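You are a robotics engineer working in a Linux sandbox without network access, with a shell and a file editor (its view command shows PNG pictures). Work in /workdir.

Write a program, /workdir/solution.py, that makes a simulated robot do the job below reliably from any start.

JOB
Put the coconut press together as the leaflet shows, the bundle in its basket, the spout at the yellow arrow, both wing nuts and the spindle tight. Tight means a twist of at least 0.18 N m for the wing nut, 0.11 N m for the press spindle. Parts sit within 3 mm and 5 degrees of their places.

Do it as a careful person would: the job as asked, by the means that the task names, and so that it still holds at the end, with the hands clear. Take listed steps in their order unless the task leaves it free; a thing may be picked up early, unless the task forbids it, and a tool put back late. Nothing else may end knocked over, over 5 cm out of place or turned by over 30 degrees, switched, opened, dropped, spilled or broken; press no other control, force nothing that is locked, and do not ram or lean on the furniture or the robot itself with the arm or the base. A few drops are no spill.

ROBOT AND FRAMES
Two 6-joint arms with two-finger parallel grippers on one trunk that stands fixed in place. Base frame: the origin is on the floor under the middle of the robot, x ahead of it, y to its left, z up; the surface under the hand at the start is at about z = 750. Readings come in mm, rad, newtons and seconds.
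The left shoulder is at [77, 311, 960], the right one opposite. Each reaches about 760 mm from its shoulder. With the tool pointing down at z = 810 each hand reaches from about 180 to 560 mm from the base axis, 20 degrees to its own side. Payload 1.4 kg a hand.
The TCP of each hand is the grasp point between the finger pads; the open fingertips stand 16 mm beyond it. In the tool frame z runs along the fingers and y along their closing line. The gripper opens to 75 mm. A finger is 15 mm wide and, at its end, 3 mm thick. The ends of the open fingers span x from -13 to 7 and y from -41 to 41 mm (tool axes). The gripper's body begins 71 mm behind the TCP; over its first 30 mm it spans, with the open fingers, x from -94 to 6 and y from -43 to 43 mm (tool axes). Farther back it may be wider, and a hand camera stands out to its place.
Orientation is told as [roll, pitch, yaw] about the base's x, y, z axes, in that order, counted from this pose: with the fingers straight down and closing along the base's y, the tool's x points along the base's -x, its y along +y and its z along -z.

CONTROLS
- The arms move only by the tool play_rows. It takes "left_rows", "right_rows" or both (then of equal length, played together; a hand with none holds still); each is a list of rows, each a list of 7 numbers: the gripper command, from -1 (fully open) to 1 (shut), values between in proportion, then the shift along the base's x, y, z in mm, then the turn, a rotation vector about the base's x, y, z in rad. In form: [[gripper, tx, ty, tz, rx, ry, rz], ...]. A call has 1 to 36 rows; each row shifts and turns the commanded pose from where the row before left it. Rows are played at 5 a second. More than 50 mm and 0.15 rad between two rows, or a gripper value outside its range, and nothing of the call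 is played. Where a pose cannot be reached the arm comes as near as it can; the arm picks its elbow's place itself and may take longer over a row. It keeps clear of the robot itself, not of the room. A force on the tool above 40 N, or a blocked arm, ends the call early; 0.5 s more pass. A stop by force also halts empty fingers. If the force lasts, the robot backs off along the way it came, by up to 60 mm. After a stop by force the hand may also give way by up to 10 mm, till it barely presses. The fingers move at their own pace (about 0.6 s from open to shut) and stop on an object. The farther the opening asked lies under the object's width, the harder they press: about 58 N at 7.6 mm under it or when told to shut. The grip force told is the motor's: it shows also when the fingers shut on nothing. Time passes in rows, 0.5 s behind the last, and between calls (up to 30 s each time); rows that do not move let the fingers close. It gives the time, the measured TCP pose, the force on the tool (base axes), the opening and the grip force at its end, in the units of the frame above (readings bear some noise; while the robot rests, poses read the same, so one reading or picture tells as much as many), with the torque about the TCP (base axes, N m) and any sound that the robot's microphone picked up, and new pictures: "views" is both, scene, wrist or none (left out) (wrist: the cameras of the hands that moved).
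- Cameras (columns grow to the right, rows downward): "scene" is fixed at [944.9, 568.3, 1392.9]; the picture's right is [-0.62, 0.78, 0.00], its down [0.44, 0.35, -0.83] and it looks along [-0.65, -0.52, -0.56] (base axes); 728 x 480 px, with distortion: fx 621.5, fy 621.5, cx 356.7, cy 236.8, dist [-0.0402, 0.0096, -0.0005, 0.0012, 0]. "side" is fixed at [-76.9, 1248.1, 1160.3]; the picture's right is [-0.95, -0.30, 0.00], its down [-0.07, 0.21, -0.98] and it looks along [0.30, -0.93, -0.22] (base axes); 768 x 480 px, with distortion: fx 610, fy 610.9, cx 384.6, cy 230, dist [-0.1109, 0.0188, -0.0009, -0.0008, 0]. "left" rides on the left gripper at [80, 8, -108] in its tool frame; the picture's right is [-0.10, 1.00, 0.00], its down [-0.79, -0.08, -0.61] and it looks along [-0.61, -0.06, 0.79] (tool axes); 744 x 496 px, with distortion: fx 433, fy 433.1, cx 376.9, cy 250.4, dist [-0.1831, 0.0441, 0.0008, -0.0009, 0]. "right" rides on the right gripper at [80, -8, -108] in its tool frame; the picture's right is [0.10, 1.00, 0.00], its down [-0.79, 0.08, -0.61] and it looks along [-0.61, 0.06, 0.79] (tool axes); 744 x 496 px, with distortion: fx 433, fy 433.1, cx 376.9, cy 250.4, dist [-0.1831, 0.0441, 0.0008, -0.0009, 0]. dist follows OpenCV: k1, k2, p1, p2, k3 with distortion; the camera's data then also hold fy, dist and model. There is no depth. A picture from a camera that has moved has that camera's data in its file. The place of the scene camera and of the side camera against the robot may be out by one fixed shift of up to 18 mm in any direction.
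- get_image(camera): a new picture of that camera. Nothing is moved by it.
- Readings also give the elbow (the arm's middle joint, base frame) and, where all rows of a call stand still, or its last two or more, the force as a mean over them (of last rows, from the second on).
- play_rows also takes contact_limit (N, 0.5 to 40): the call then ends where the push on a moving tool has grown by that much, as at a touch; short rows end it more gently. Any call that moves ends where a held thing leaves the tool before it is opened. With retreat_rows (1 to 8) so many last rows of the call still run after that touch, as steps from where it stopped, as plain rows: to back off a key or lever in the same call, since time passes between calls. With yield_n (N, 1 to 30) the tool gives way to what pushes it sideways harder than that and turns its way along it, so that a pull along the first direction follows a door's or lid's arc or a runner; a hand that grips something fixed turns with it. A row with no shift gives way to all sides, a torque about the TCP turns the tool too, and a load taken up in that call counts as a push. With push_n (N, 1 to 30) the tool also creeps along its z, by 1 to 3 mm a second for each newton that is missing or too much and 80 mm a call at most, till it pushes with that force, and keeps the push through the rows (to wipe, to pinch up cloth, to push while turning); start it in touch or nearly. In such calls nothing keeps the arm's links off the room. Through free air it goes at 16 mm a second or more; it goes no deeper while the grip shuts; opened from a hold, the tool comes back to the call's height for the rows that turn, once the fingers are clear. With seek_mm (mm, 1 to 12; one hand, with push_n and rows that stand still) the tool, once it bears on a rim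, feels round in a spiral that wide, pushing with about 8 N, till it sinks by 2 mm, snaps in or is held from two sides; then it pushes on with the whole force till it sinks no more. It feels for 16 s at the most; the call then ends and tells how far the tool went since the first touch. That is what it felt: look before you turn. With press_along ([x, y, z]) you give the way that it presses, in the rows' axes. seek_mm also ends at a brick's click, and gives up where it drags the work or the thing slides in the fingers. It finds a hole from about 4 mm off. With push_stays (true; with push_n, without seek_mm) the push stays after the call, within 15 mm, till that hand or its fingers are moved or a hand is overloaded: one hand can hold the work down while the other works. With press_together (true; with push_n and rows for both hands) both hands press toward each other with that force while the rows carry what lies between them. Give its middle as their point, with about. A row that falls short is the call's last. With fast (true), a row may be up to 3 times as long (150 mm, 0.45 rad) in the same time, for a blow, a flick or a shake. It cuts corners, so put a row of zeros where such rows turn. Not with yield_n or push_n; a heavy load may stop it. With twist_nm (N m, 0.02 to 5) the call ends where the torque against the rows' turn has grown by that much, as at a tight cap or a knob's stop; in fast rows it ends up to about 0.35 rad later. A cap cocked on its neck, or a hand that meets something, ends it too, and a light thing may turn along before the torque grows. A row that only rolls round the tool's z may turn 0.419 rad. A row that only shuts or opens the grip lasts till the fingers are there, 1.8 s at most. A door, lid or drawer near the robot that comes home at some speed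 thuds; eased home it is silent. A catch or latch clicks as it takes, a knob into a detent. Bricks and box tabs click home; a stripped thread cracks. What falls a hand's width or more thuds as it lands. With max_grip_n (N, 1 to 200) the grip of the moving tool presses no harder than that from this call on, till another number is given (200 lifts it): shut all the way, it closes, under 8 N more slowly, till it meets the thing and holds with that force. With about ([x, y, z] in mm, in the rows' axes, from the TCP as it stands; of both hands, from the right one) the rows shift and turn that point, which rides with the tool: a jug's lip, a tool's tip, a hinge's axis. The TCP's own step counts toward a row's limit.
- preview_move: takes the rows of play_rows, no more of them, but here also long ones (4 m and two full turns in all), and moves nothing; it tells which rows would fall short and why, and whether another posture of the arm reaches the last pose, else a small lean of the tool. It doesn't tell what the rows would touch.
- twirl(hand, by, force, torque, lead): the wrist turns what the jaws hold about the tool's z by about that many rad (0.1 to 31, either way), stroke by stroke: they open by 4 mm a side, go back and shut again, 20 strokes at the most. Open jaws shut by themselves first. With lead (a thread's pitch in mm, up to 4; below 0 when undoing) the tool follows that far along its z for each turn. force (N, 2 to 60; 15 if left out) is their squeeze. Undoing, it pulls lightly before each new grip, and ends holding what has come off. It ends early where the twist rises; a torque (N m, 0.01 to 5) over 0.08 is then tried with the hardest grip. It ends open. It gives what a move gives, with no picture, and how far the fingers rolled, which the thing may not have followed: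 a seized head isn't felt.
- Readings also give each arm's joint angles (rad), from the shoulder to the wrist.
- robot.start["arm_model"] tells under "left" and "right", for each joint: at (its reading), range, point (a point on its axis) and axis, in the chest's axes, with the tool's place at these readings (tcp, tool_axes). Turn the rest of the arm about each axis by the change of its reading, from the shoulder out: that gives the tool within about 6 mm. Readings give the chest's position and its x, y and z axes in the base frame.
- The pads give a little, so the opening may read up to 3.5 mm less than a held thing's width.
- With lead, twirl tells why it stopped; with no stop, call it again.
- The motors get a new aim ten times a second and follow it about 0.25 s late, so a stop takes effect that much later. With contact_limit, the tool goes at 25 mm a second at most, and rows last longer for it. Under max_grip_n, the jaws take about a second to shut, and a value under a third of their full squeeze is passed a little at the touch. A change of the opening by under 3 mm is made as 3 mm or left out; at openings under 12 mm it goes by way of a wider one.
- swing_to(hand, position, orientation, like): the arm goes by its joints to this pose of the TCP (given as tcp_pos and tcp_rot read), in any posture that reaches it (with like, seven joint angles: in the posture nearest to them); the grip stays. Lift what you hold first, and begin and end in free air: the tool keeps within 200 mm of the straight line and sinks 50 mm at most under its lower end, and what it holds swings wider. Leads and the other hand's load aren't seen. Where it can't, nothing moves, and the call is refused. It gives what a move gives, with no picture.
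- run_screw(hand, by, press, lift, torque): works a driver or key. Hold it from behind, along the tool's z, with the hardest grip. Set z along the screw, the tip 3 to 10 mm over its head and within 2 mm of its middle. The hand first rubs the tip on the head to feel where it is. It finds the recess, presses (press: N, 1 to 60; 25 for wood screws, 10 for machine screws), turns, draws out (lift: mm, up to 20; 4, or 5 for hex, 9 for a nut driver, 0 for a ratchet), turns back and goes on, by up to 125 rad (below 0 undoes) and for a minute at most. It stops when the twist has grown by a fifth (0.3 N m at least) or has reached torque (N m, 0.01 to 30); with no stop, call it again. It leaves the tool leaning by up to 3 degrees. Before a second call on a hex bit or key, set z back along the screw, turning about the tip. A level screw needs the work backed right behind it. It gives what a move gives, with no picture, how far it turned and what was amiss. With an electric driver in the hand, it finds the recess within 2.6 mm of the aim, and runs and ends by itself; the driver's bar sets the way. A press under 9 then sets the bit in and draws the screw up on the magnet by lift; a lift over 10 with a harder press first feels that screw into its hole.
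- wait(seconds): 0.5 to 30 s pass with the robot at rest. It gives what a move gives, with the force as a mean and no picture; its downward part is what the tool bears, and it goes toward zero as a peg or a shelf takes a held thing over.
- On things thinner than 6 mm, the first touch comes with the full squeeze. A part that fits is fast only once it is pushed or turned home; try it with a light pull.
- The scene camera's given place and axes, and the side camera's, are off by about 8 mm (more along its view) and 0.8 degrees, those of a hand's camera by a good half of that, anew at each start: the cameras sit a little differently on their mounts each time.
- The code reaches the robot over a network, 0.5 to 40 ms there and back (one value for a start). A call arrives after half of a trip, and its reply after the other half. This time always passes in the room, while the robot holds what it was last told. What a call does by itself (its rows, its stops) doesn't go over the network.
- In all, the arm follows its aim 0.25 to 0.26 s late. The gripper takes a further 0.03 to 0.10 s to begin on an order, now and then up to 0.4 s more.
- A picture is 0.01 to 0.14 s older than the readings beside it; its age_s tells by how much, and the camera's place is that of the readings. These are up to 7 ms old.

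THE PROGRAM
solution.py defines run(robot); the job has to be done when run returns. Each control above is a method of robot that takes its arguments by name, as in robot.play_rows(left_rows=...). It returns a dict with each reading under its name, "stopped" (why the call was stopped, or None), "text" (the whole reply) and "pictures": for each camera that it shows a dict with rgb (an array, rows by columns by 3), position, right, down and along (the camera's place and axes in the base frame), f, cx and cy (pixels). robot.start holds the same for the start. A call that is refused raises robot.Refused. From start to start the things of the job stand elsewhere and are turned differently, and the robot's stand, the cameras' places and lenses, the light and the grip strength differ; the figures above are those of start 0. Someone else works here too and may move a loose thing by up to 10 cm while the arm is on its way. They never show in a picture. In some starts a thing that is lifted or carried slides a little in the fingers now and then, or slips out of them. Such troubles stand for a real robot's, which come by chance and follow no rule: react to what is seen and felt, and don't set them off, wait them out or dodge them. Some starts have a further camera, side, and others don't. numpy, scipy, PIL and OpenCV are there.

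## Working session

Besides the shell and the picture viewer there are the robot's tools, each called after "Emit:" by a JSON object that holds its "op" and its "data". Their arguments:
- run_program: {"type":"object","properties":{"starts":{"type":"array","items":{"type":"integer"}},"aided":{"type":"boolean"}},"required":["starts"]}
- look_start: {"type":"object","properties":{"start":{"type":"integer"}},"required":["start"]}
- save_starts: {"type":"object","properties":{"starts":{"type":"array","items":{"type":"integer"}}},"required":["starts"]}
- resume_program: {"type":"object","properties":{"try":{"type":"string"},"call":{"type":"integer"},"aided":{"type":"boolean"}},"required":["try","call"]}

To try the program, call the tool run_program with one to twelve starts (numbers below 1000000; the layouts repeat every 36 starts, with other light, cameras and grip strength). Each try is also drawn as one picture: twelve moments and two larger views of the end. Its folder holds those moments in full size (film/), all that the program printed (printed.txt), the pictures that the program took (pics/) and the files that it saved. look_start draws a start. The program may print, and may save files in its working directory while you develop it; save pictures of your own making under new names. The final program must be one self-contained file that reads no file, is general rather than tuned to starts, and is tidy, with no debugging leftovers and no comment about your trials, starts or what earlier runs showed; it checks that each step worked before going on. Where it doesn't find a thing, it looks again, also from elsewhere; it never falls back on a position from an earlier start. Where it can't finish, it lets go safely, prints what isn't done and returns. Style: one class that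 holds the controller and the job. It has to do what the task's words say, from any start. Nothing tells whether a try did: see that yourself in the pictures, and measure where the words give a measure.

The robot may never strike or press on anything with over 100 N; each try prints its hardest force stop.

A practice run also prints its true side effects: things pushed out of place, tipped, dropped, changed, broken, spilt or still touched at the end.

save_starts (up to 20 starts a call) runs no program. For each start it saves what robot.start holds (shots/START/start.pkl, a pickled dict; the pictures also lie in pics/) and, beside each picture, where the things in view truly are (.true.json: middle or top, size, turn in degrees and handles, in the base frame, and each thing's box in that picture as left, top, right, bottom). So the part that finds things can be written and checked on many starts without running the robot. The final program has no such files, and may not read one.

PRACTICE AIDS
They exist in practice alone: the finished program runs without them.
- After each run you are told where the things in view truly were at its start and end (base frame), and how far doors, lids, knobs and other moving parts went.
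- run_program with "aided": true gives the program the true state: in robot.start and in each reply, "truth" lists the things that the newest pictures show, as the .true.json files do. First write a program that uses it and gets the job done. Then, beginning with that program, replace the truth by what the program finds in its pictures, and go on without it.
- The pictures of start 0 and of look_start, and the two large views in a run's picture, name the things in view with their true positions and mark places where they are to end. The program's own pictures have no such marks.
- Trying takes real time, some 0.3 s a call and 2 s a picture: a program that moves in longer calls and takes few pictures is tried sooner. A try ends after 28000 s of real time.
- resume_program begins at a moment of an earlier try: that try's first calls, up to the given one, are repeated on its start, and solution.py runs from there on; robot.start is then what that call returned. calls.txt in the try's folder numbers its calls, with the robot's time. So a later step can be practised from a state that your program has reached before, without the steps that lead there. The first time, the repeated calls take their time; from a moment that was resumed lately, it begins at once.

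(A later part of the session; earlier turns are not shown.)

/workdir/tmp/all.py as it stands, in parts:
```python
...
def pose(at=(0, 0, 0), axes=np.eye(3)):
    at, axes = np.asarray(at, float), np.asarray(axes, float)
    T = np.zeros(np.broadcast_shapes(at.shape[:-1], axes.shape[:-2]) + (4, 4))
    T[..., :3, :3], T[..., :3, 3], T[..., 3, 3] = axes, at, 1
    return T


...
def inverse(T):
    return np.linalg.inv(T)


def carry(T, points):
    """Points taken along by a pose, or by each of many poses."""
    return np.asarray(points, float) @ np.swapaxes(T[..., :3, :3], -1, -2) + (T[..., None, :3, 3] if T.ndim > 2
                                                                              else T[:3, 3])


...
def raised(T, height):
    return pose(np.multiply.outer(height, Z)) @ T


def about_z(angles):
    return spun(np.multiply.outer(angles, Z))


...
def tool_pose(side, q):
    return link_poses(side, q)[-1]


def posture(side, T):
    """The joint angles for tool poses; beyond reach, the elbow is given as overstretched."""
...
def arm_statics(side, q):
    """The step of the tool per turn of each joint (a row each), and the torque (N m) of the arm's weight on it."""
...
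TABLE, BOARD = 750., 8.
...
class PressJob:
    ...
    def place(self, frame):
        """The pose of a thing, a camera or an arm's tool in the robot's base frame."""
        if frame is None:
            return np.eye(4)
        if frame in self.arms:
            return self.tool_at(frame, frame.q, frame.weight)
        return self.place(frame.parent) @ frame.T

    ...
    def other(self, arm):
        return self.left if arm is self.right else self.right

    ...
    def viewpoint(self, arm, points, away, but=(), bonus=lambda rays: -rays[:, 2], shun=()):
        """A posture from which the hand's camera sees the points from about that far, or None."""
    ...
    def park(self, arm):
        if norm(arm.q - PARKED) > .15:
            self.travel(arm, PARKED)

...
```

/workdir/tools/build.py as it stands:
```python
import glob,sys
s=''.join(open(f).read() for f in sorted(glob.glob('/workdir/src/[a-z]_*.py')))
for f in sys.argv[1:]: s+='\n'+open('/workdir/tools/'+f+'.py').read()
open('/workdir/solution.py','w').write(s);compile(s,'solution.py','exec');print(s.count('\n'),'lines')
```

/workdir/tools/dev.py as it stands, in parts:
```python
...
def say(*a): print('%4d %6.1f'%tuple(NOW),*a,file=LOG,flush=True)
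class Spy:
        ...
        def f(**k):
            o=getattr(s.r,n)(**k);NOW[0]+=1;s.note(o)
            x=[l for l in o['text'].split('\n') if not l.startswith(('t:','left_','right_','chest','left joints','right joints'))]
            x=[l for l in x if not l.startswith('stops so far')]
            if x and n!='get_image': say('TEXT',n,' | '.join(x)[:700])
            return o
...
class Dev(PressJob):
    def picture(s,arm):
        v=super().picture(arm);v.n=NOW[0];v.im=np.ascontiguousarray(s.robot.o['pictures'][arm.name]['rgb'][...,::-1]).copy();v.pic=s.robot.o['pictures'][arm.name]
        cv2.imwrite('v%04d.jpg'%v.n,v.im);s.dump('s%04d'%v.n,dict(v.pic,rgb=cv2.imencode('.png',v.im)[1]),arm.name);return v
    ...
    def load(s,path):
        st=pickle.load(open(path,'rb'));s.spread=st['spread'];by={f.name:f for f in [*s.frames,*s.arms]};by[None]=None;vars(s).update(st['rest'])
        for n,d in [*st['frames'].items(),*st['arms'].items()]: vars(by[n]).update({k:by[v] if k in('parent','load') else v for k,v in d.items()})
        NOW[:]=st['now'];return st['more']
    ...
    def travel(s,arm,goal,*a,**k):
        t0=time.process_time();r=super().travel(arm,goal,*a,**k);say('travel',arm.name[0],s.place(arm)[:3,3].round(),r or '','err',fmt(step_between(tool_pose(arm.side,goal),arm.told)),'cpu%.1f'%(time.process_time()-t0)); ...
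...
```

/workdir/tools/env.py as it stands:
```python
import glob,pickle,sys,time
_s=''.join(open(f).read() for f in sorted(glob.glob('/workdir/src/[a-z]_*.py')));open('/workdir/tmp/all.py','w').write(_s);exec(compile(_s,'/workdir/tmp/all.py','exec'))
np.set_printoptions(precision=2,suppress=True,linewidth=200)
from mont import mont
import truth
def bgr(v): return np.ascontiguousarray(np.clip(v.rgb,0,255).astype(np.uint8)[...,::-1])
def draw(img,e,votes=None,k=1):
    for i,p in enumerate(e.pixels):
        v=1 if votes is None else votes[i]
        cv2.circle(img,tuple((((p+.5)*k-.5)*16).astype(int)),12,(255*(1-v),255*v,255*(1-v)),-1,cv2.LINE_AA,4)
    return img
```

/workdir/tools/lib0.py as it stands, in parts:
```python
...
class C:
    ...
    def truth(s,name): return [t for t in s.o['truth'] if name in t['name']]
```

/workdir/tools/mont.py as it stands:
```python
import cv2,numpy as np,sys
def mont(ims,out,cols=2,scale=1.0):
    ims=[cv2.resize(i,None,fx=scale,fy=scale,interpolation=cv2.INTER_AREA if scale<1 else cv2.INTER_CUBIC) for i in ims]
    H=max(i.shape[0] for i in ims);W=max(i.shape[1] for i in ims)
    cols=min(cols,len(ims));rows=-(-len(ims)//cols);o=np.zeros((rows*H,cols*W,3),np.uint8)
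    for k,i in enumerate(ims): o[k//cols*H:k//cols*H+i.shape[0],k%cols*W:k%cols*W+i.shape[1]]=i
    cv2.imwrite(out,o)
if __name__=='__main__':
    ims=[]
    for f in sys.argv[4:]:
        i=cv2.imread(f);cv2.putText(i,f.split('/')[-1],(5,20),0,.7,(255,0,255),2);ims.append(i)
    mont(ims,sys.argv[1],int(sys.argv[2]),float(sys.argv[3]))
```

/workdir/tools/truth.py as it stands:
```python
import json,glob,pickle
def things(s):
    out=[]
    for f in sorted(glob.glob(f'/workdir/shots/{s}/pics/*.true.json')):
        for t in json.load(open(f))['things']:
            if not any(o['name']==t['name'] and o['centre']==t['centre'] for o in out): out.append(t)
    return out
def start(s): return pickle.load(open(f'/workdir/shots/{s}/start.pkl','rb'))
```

View /workdir/start0/pics/000_scene.png

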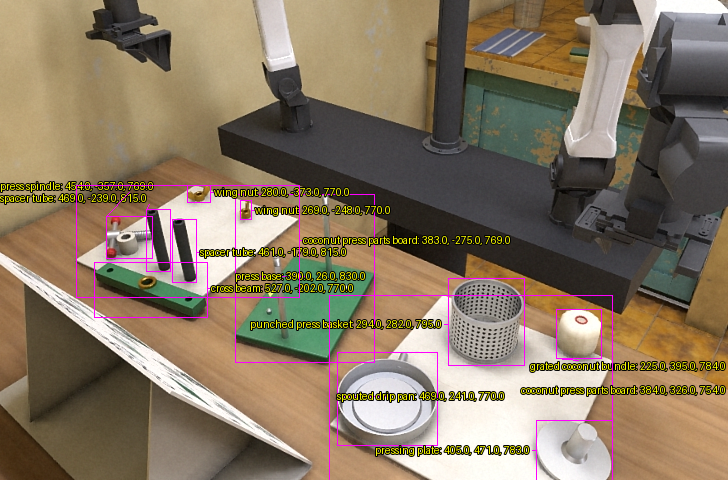

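```bash
cd /workdir/tools && cat > t.py <<'E'
from env import *
m=truth.start(0)['arm_model']
print(type(m['left']), m['left'] if isinstance(m['left'],dict) else m['left'][:2])
E
python3 t.py; ./lg 022 525 600 | head -70
```

```text
<class 'dict'> {'at': [-0.56112, 0.08954, 0.0, 1.7558, 1.2973, 1.57917, -0.55851], 'range': [[-2.58309, 3.01942], [-1.53589, 2.05949], [0.0, 0.0], [0.03491, 3.05433], [-1.53589, 1.53589], [0.03491, 3.10669], [-2.05949, 2.05949]], 'point': [[60.0, 300.0, -40.9], [76.9, 310.6, 0.0], [76.9, 310.6, 0.0], [96.9, 323.2, 262.9], [310.4, 457.4, 254.3], [343.7, 478.4, 180.2], [310.1, 457.6, 145.0]], 'axis': [[0.0, 0.0, -1.0], [-0.5322, 0.8466, 0.0], [0.0, 0.0, 0.0], [-0.5322, 0.8466, 0.0], [-0.5322, 0.8466, 0.0], [0.8466, 0.5322, -0.0009], [0.0053, -0.0066, 1.0]], 'slides': [False, False, False, False, False, False, False], 'tcp': [265.4, 458.3, 14.2], 'tool_axes': [[-1.0, -0.0027, 0.0053], [-0.0027, 1.0, 0.0067], [-0.0053, 0.0066, -1.0]]}
 525  987.2 set_grip left => 0 F[0.9 0.1 1.3] M[ 0.03  0.07 -0.03] o22.4 cpu0.0
 525  987.2 regrip left spindle => (np.True_, 'rel yaw 165 lean 41', '[0.0 -0.4 1.2 -0.1 0.1 -0.0]') cpu0.1
 526  990.1 twist left spindle => (None, '134', 'F[-2.8  0.7 -2.8] M[-0.14 -0.04  0.01] o22.4') cpu0.0
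 527  991.0 set_grip left => 40 F[-0.6 -0.4  0.4] M[ 0.03  0.   -0.02] o40.3 cpu0.0
 531  996.9 set_grip left => 0 F[ 0.3 -1.6  2.4] M[ 0.13  0.11 -0.01] o22.4 cpu0.0
 531  996.9 regrip left spindle => (np.True_, 'rel yaw -60 lean 41', '[0.2 0.0 0.8 0.2 -0.2 -0.4]') cpu0.1
 532  999.8 twist left spindle => (None, '142', 'F[-1.7  0.4 -1.8] M[ 0.02 -0.07  0.07] o22.4') cpu0.0
 533 1000.7 set_grip left => 40 F[ 0.  -0.5  0.1] M[ 0.01  0.02 -0.01] o39.5 cpu0.0
 537 1007.2 set_grip left => 0 F[ 0.7 -1.1  1.7] M[ 0.04 -0.08  0.  ] o22.4 cpu0.0
 537 1007.2 regrip left spindle => (np.True_, 'rel yaw 75 lean 34', '[2.1 1.0 4.8 0.2 -0.8 0.1]') cpu0.2
 538 1010.6 TEXT play_rows stops so far: 1 | stopped in row 12 (left hand): the arm was blocked; the commanded pose is now the measured one
 538 1010.6 twist left spindle => ('stopped in row 12 (left hand): the arm w', '134', 'F[-6.8  4.4  1.3] M[-0.69 -1.08 -0.02] o22.4') cpu0.0
 539 1012.1 TEXT play_rows stops so far: 2 | stopped in row 2 (left hand): the arm was blocked; the commanded pose is now the measured one
 540 1013.5 TEXT play_rows stops so far: 3 | stopped in row 2 (left hand): the arm was blocked; the commanded pose is now the measured one
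 540 1013.5 tighten left spindle => False cpu0.0
 541 1014.5 TEXT play_rows stops so far: 3
 541 1014.5 set_grip left => 40 F[ 1.5 -0.2  0.4] M[0.04 0.02 0.05] o40.7 cpu0.0
 542 1018.8 TEXT play_rows stops so far: 3
 544 1020.5 TEXT play_rows stops so far: 3
 545 1021.4 TEXT play_rows stops so far: 3
 545 1021.4 set_grip left => 0 F[-0.4  0.8  0.2] M[-0.02  0.03  0.03] o22.4 cpu0.0
 545 1021.4 regrip left spindle => (np.True_, 'rel yaw -135 lean 47', '[0.1 -0.4 1.2 1.6 0.7 -0.9]') cpu0.2
 546 1024.7 TEXT play_rows stops so far: 3
 546 1024.7 twist left spindle => (None, '142', 'F[1.3 0.2 0.7] M[0.02 0.35 0.01] o22.4') cpu0.0
 547 1025.7 TEXT play_rows stops so far: 3
 547 1025.7 set_grip left => 40 F[-2.8  1.4 -1.1] M[ 0.04 -0.01  0.07] o39.5 cpu0.0
 548 1029.4 TEXT play_rows stops so far: 3
 550 1031.0 TEXT play_rows stops so far: 3
 551 1032.0 TEXT play_rows stops so far: 3
 551 1032.0 set_grip left => 0 F[ 0.1 -1.9  0.6] M[0.01 0.01 0.03] o23.2 cpu0.0
 551 1032.0 regrip left spindle => (np.True_, 'rel yaw -0 lean 41', '[-0.4 -0.1 -0.6 1.8 0.3 -1.1]') cpu0.2
 552 1033.0 TEXT play_rows stops so far: 3 | stopped in row 3 (left hand): the torque grew by the amount asked; the commanded pose is now the measured one
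 552 1033.0 twist left spindle => ('stopped in row 3 (left hand): the torque', '142', 'F[-0.8  2.3  0.3] M[-0.21  0.03 -0.02] o23.2') cpu0.0
 553 1033.9 TEXT play_rows stops so far: 3
 553 1033.9 torque_on left spindle => 0.04 o23.2 cpu0.0
 554 1034.8 TEXT play_rows stops so far: 3
 554 1034.8 torque_on left spindle => -0.01 o23.2 cpu0.0
 555 1035.7 TEXT play_rows stops so far: 3
 555 1035.7 torque_on left spindle => 0.01 o23.2 cpu0.0
 556 1036.6 TEXT play_rows stops so far: 3
 556 1036.6 torque_on left spindle => 0.07 o23.2 cpu0.0
 557 1037.5 TEXT play_rows stops so far: 3
 557 1037.5 torque_on left spindle => 0.03 o23.2 cpu0.0
 558 1038.4 TEXT play_rows stops so far: 3
 558 1038.4 torque_on left spindle => 0.04 o23.2 cpu0.0
 559 1039.4 TEXT play_rows stops so far: 3
 559 1039.4 torque_on left spindle => 0.06 o23.2 cpu0.0
 560 1040.3 TEXT play_rows stops so far: 3
 560 1040.3 torque_on left spindle => 0.11 o23.2 cpu0.0
 561 1041.2 TEXT play_rows stops so far: 3
 561 1041.2 torque_on left spindle => 0.03 o23.2 cpu0.0
 562 1042.1 TEXT play_rows stops so far: 3
 562 1042.1 torque_on left spindle => 0.02 o23.2 cpu0.0
 563 1043.0 TEXT play_rows stops so far: 3
 563 1043.0 torque_on left spindle => 0.08 o23.2 cpu0.0
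 564 1043.9 TEXT play_rows stops so far: 3
 564 1043.9 torque_on left spindle => 0.03 o23.2 cpu0.0
 565 1044.8 TEXT play_rows stops so far: 3
 565 1044.8 torque_on left spindle => 0.06 o23.2 cpu0.0
 566 1045.8 TEXT play_rows stops so far: 3
 566 1045.8 torque_on left spindle => 0.07 o23.2 cpu0.0
 567 1046.7 TEXT play_rows stops so far: 3
 567 1046.7 tighten left spindle => False cpu0.1
 568 1047.6 TEXT play_rows stops so far: 3
 568 1047.6 set_grip left => 40 F[ 0.8  0.3 -0.1] M[-0.07  0.03  0.  ] o40.3 cpu0.0
 569 1050.3 TEXT play_rows stops so far: 3
 571 1052.0 TEXT play_rows stops so far: 3
 572 1052.9 TEXT play_rows stops so far: 3
 572 1052.9 set_grip left => 0 F[ 0.8 -2.3  0.5] M[-0.14 -0.09 -0.03] o22.8 cpu0.0
 572 1052.9 regrip left spindle => (np.True_, 'rel yaw -0 lean 41', '[0.7 1.0 -2.6 1.0 0.1 -0.5]') cpu0.2
```

View /workdir/tmp/scenes0.jpg

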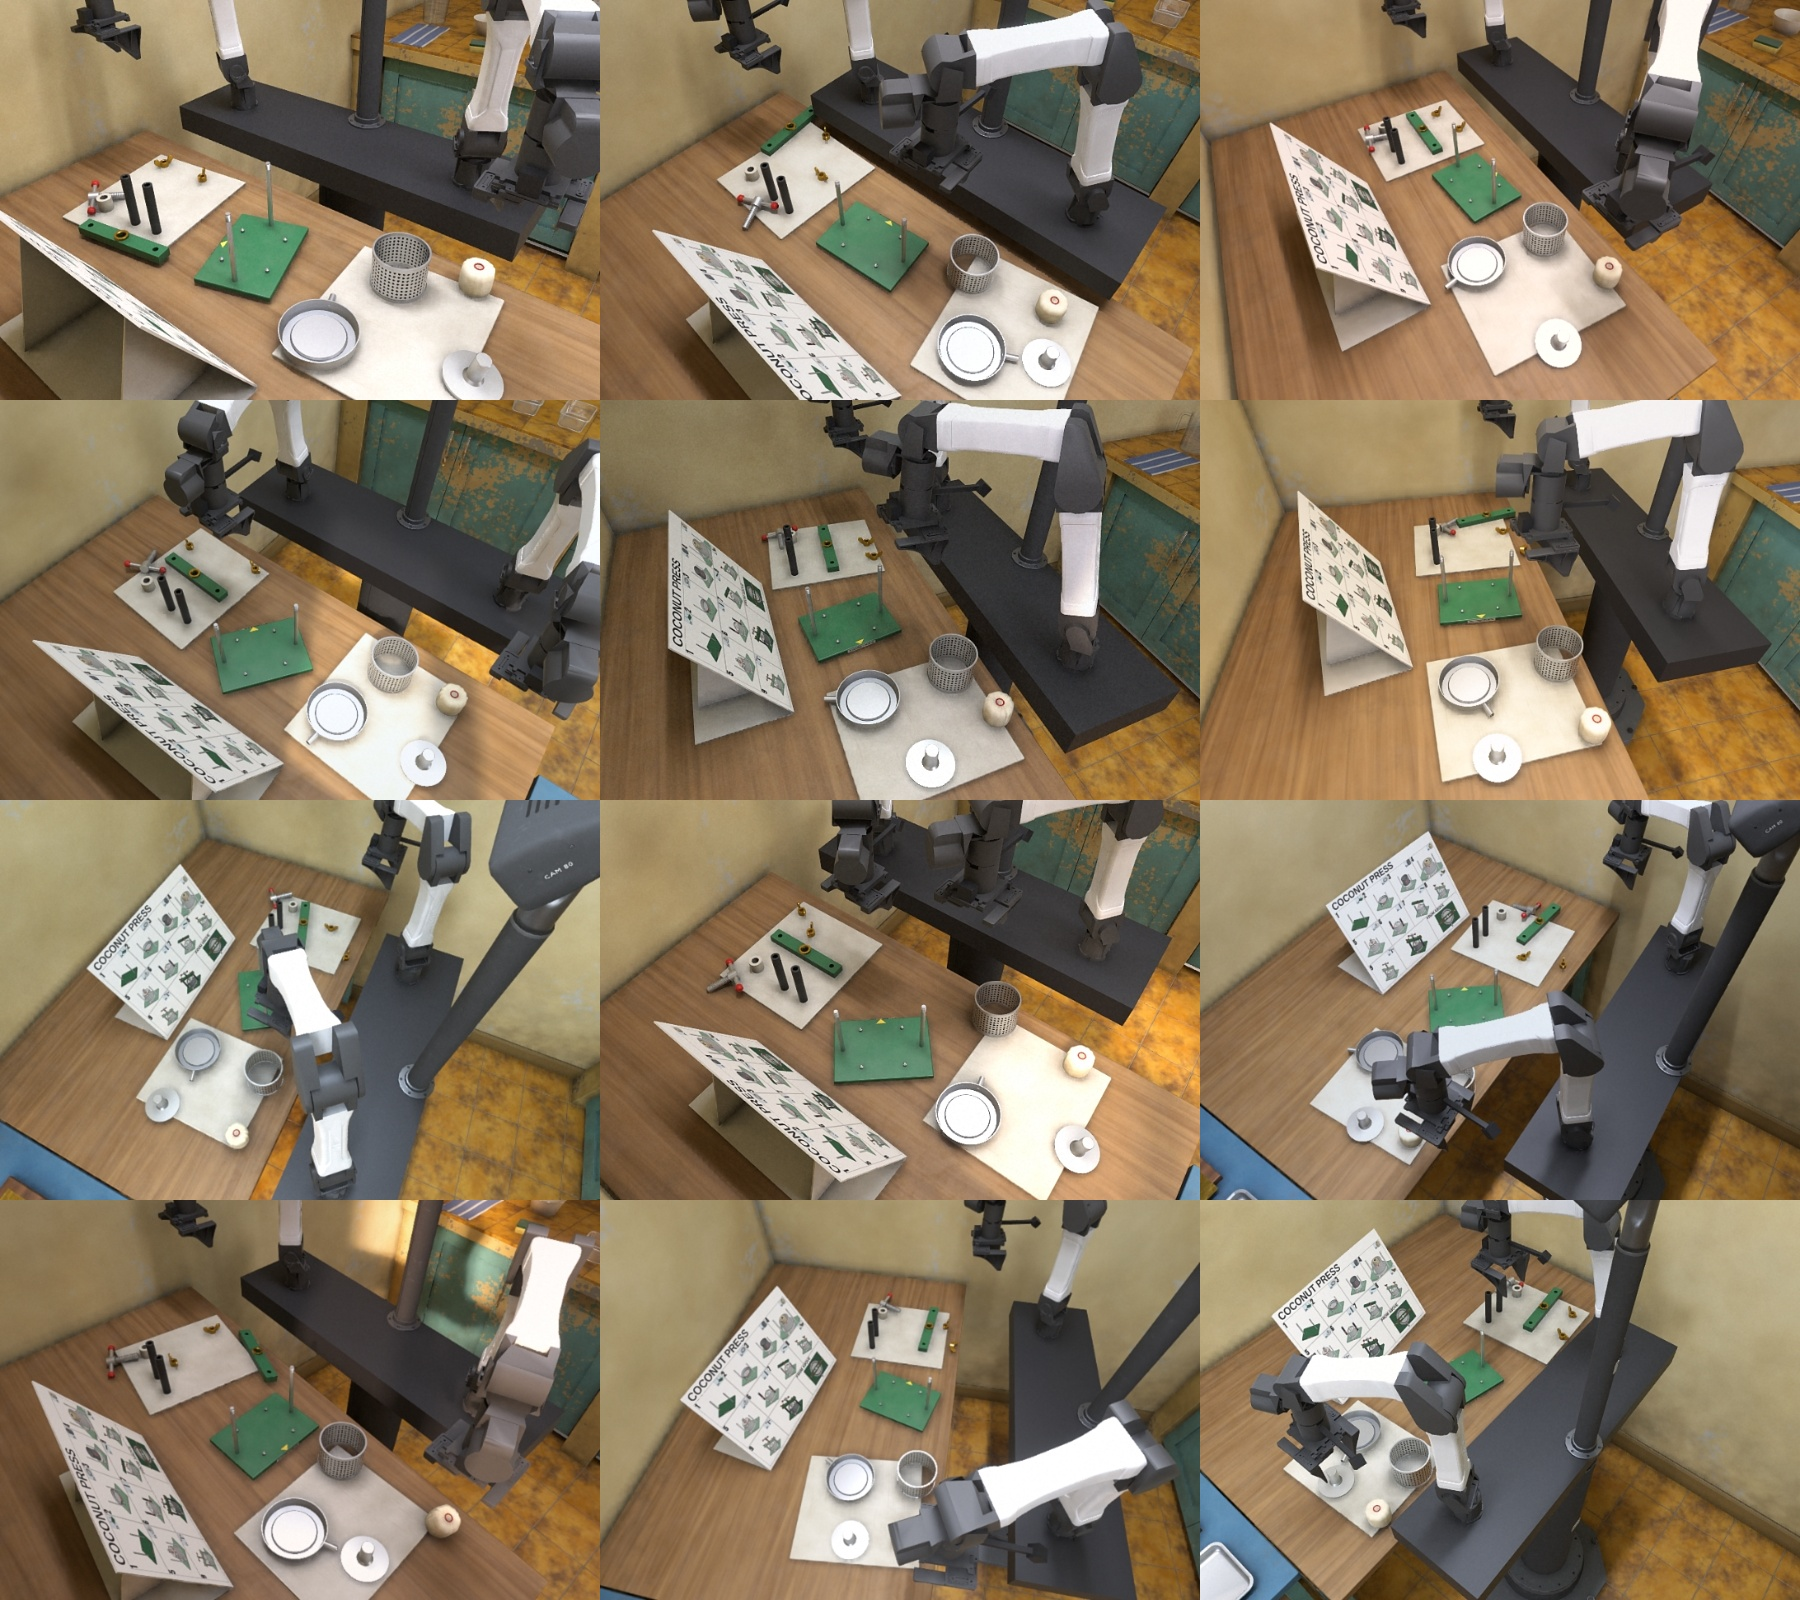

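```bash
cd /workdir/tools && cat > t.py <<'E'
from env import *
import os
L=sorted(int(f[-8:-4]) for f in glob.glob('/workdir/runs/022_start0/s0*.pkl'));print(L[:40])
for n in (535,):
    st=pickle.load(open('/workdir/runs/022_start0/s%04d.pkl'%n,'rb'));a=st['arms']['left'];print(n,a['q'],a['faults'][0]*57.3,a['faults'][1]*a['weight']*57.3)
    print('right',st['arms']['right']['q'],st['arms']['right']['told'][:3,3])
    T=raised(a['told'],-14.);ax=pose(carry(T,[1.5,0,10.5]))
    for g in (0,30,60,90,110,120,134):
        q=posture(1,ax@about_z(-np.radians(g))@inverse(ax)@T);J=arm_statics(1,q)[0]
        print(g,q,J@np.r_[np.array([-6.8,4.4,1.3])/1000,-.69,-1.08,-.02], 'cam',carry(tool_pose(1,q),[89,0,-120]))
E
python3 t.py; grep -n "" /workdir/runs/022_start0/calls.txt | sed -n '1,3p;20,32p' | cut -c1-250; ls /workdir/runs/022_start0/film | head -20
```

```text
[517, 523, 529, 535, 543, 549, 570, 576, 582, 588, 596, 602, 608, 614, 624, 634, 649, 663, 677, 690, 703, 712, 721, 733, 745, 758, 767, 776, 789, 798, 810, 822, 835, 848, 860, 869, 881, 894, 907, 920]
535 [0.83 0.4  1.29 1.13 2.11 1.02] [ 0.06  0.16  0.03  1.25 -0.26  2.44] [-0.    0.35  0.37  0.31 -0.07 -0.  ]
right [-0.45  0.    1.53  1.41  1.57  0.  ] [ 300.7 -417.1 1047.6]
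0 [0.83 0.39 1.36 1.07 2.11 1.02] [ 0.49 -1.98  0.06  0.51  0.17  0.26] cam [ 248.07  -17.27 1034.02]
30 [0.77 0.23 1.6  0.75 1.85 0.45] [ 0.47 -2.    0.12  0.4   0.1   0.09] cam [ 247.52   58.79 1034.02]
60 [ 0.68  0.2   1.65  0.68  1.51 -0.07] [ 0.45 -2.03  0.13  0.38 -0.08 -0.11] cam [ 285.07  124.93 1034.02]
90 [ 0.6   0.28  1.53  0.84  1.18 -0.59] [ 0.43 -2.03  0.12  0.45 -0.21 -0.29] cam [ 350.66  163.44 1034.02]
110 [ 0.56  0.41  1.34  1.09  1.03 -0.99] [ 0.43 -2.03  0.07  0.53 -0.2  -0.36] cam [ 401.47  168.25 1034.02]
120 [ 0.55  0.49  1.21  1.25  0.98 -1.2 ] [ 0.42 -2.03  0.01  0.57 -0.16 -0.39] cam [ 426.72  163.98 1034.02]
134 [ 0.55  0.63  0.98  1.51  0.95 -1.5 ] [ 0.42 -2.03 -0.11  0.62 -0.08 -0.4 ] cam [ 460.02  150.81 1034.02]
1:1 0.1 s get_image
2:2 0.2 s get_image
3:3 2.4 s play_rows
20:20 26.9 s play_rows
21:21 26.9 s get_image
22:22 33.1 s play_rows
23:23 33.1 s get_image
24:24 38.1 s play_rows
25:25 38.1 s get_image
26:26 38.3 s get_image
27:27 40.0 s play_rows
28:28 41.5 s play_rows
29:29 43.0 s play_rows
30:30 43.0 s get_image
31:31 43.1 s get_image
32:32 44.8 s play_rows
00_833s.png
01_879s.png
02_976s.png
03_1029s.png
04_1142s.png
05_1203s.png
06_1337s.png
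07_1408s.png
08_1561s.png
09_1645s.png
10_1824s.png
11_1826s.png
```

```bash
cd /workdir/tools && ./lg 022 510 700 | grep -E "regrip|twist |blocked" | cut -c1-170 | head -50; grep -il blocked /workdir/runs/*/log.txt; cat /workdir/runs/022_start0/printed.txt | head
```

```text
 519  977.3 regrip left spindle => (np.True_, 'rel yaw 30 lean 34', '[1.4 0.2 0.1 0.2 -0.4 0.0]') cpu0.3
 520  980.3 twist left spindle => (None, '134', 'F[-3.   1.4 -2.9] M[-0.05  0.07  0.05] o23.2') cpu0.0
 525  987.2 regrip left spindle => (np.True_, 'rel yaw 165 lean 41', '[0.0 -0.4 1.2 -0.1 0.1 -0.0]') cpu0.1
 526  990.1 twist left spindle => (None, '134', 'F[-2.8  0.7 -2.8] M[-0.14 -0.04  0.01] o22.4') cpu0.0
 531  996.9 regrip left spindle => (np.True_, 'rel yaw -60 lean 41', '[0.2 0.0 0.8 0.2 -0.2 -0.4]') cpu0.1
 532  999.8 twist left spindle => (None, '142', 'F[-1.7  0.4 -1.8] M[ 0.02 -0.07  0.07] o22.4') cpu0.0
 537 1007.2 regrip left spindle => (np.True_, 'rel yaw 75 lean 34', '[2.1 1.0 4.8 0.2 -0.8 0.1]') cpu0.2
 538 1010.6 TEXT play_rows stops so far: 1 | stopped in row 12 (left hand): the arm was blocked; the commanded pose is now the measured one
 538 1010.6 twist left spindle => ('stopped in row 12 (left hand): the arm w', '134', 'F[-6.8  4.4  1.3] M[-0.69 -1.08 -0.02] o22.4') cpu0.0
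 539 1012.1 TEXT play_rows stops so far: 2 | stopped in row 2 (left hand): the arm was blocked; the commanded pose is now the measured one
 540 1013.5 TEXT play_rows stops so far: 3 | stopped in row 2 (left hand): the arm was blocked; the commanded pose is now the measured one
 545 1021.4 regrip left spindle => (np.True_, 'rel yaw -135 lean 47', '[0.1 -0.4 1.2 1.6 0.7 -0.9]') cpu0.2
 546 1024.7 twist left spindle => (None, '142', 'F[1.3 0.2 0.7] M[0.02 0.35 0.01] o22.4') cpu0.0
 551 1032.0 regrip left spindle => (np.True_, 'rel yaw -0 lean 41', '[-0.4 -0.1 -0.6 1.8 0.3 -1.1]') cpu0.2
 552 1033.0 twist left spindle => ('stopped in row 3 (left hand): the torque', '142', 'F[-0.8  2.3  0.3] M[-0.21  0.03 -0.02] o23.2') cpu0.0
 572 1052.9 regrip left spindle => (np.True_, 'rel yaw -0 lean 41', '[0.7 1.0 -2.6 1.0 0.1 -0.5]') cpu0.2
 573 1056.2 twist left spindle => (None, '142', 'F[-1.5 -0.1  0.6] M[0.33 0.48 0.03] o22.8') cpu0.0
 578 1063.9 regrip left spindle => (np.True_, 'rel yaw 150 lean 47', '[0.4 0.0 0.9 0.8 0.3 -0.7]') cpu0.2
 579 1067.6 twist left spindle => (None, '149', 'F[-3.7  0.7 -0.4] M[0.14 0.19 0.06] o22.4') cpu0.0
 584 1074.7 regrip left spindle => (np.True_, 'rel yaw -60 lean 47', '[0.6 -0.1 1.6 0.5 0.4 -0.7]') cpu0.2
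 585 1077.6 twist left spindle => (None, '149', 'F[-2.6  0.7 -3.9] M[0.07 0.22 0.03] o22.4') cpu0.0
 590 1085.3 regrip left spindle => (np.True_, 'rel yaw 75 lean 34', '[1.4 1.1 1.5 0.8 -0.3 -0.8]') cpu0.2
 591 1088.7 TEXT play_rows stops so far: 4 | stopped in row 12 (left hand): the arm was blocked; the commanded pose is now the measured one
 591 1088.7 twist left spindle => ('stopped in row 12 (left hand): the arm w', '142', 'F[-0.8  0.2 -0.6] M[-0.11 -0.09  0.08] o22.8') cpu0.0
 592 1090.1 TEXT play_rows stops so far: 5 | stopped in row 2 (left hand): the arm was blocked; the commanded pose is now the measured one
 598 1099.5 regrip left spindle => (np.True_, 'rel yaw -135 lean 34', '[1.5 0.2 5.8 0.6 -0.3 -0.7]') cpu0.2
 599 1102.8 twist left spindle => (None, '142', 'F[-2.4  0.6  0. ] M[0.1  0.12 0.01] o22.8') cpu0.0
 604 1110.2 regrip left spindle => (np.True_, 'rel yaw 15 lean 47', '[0.7 0.7 0.5 1.3 0.2 -0.8]') cpu0.2
 605 1114.1 twist left spindle => (None, '149', 'F[-6.1  1.6 -1.8] M[0.08 0.17 0.03] o22.4') cpu0.0
 610 1121.8 regrip left spindle => (np.True_, 'rel yaw 150 lean 34', '[1.5 0.4 -0.6 0.7 0.1 -0.6]') cpu0.2
 611 1125.2 twist left spindle => (None, '134', 'F[-2.3 -0.7 -0.1] M[0.19 0.44 0.02] o23.2') cpu0.0
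 616 1132.4 regrip left spindle => (np.True_, 'rel yaw -75 lean 34', '[0.3 -0.3 -3.4 1.0 0.7 -1.0]') cpu0.2
 617 1134.4 twist left spindle => ('stopped in row 7 (left hand): the torque', '142', 'F[-0.2  0.4  1.7] M[-0.01 -0.13 -0.07] o22.8') cpu0.0
 626 1145.0 regrip left spindle => (np.True_, 'rel yaw -0 lean 41', '[0.5 -0.1 -0.5 0.2 0.1 0.1]') cpu0.2
 627 1145.9 twist left spindle => ('stopped in row 2 (left hand): the torque', '149', 'F[-0.4  1.1  0.1] M[ 0.19  0.07 -0.04] o22.8') cpu0.0
 636 1155.8 regrip left spindle => (np.True_, 'rel yaw -0 lean 34', '[0.8 0.8 0.6 -0.0 0.2 0.2]') cpu0.1
 637 1156.6 twist left spindle => ('stopped in row 2 (left hand): the torque', '149', 'F[-0.7  1.2  0.3] M[ 0.12  0.12 -0.08] o23.2') cpu0.0
 651 1170.9 regrip left spindle => (np.True_, 'rel yaw -0 lean 34', '[-0.3 -0.4 -2.0 0.0 0.2 -0.0]') cpu0.2
 652 1171.8 twist left spindle => ('stopped in row 2 (left hand): the torque', '142', 'F[-0.9  2.2 -0.3] M[ 0.23  0.12 -0.09] o22.8') cpu0.0
 665 1185.2 regrip left spindle => (np.True_, 'rel yaw -0 lean 34', '[0.0 -0.0 -1.5 0.1 0.2 0.6]') cpu0.2
 666 1186.1 twist left spindle => ('stopped in row 2 (left hand): the torque', '142', 'F[-1.9  3.6 -0.4] M[ 0.17  0.03 -0.06] o22.8') cpu0.0
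 679 1199.5 regrip left spindle => (np.True_, 'rel yaw -0 lean 34', '[0.1 -0.1 -0.8 -0.1 -0.1 0.2]') cpu0.2
 680 1200.4 twist left spindle => ('stopped in row 2 (left hand): the torque', '142', 'F[-1.   0.9  0.5] M[ 0.2   0.03 -0.11] o23.2') cpu0.0
 692 1212.8 regrip left spindle => (np.True_, 'rel yaw -0 lean 34', '[0.6 0.5 3.9 -0.2 -0.1 0.3]') cpu0.1
 693 1213.7 twist left spindle => ('stopped in row 3 (left hand): the torque', '142', 'F[-0.8  1.6 -1.9] M[ 0.17  0.03 -0.09] o22.8') cpu0.0
/workdir/runs/022_start0/log.txt
```

```bash
cd /workdir && python3 tools/mont.py tmp/a.png 2 1 runs/022_start0/v0535.jpg runs/022_start0/v0543.jpg runs/022_start0/v0588.jpg runs/022_start0/film/03_1029s.png
```

```text
(no output)
```

View /workdir/tmp/a.png

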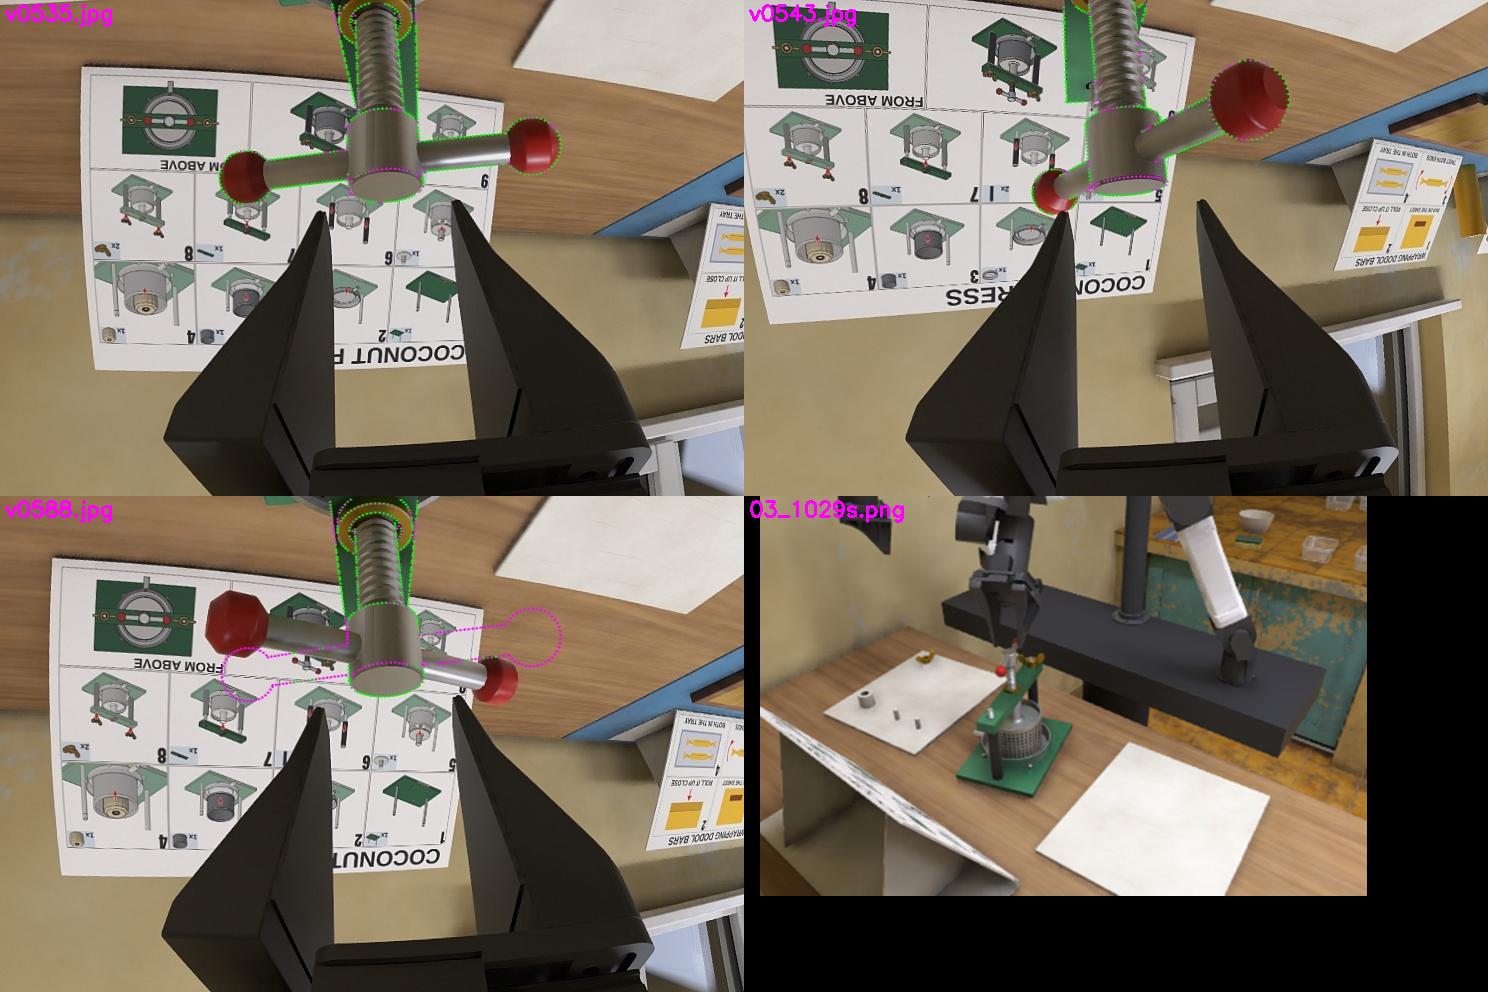

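```bash
cd /workdir && cat > tools/e10.py <<'E'
def main(j):
    for arm in j.arms:
        j.picture(arm)
    for arm in j.arms:
        j.park(j.other(arm))
        for x,y in ((430,0),(400,200),(400,400),(280,300),(540,300)):
            q=j.viewpoint(arm,[x,y*arm.side,TABLE],420)
            if q is None: say('no viewpoint');continue
            j.travel(arm,q);j.picture(arm);say(q,j.place(arm.camera)[:3,3],arm.mounted)
E
python3 tools/build.py dev e10; df -h /workdir | tail -1; du -sh runs
```

```text
1456 lines
/dev/vda        252G  3.0G   79G   4% /
1.4G	runs
```

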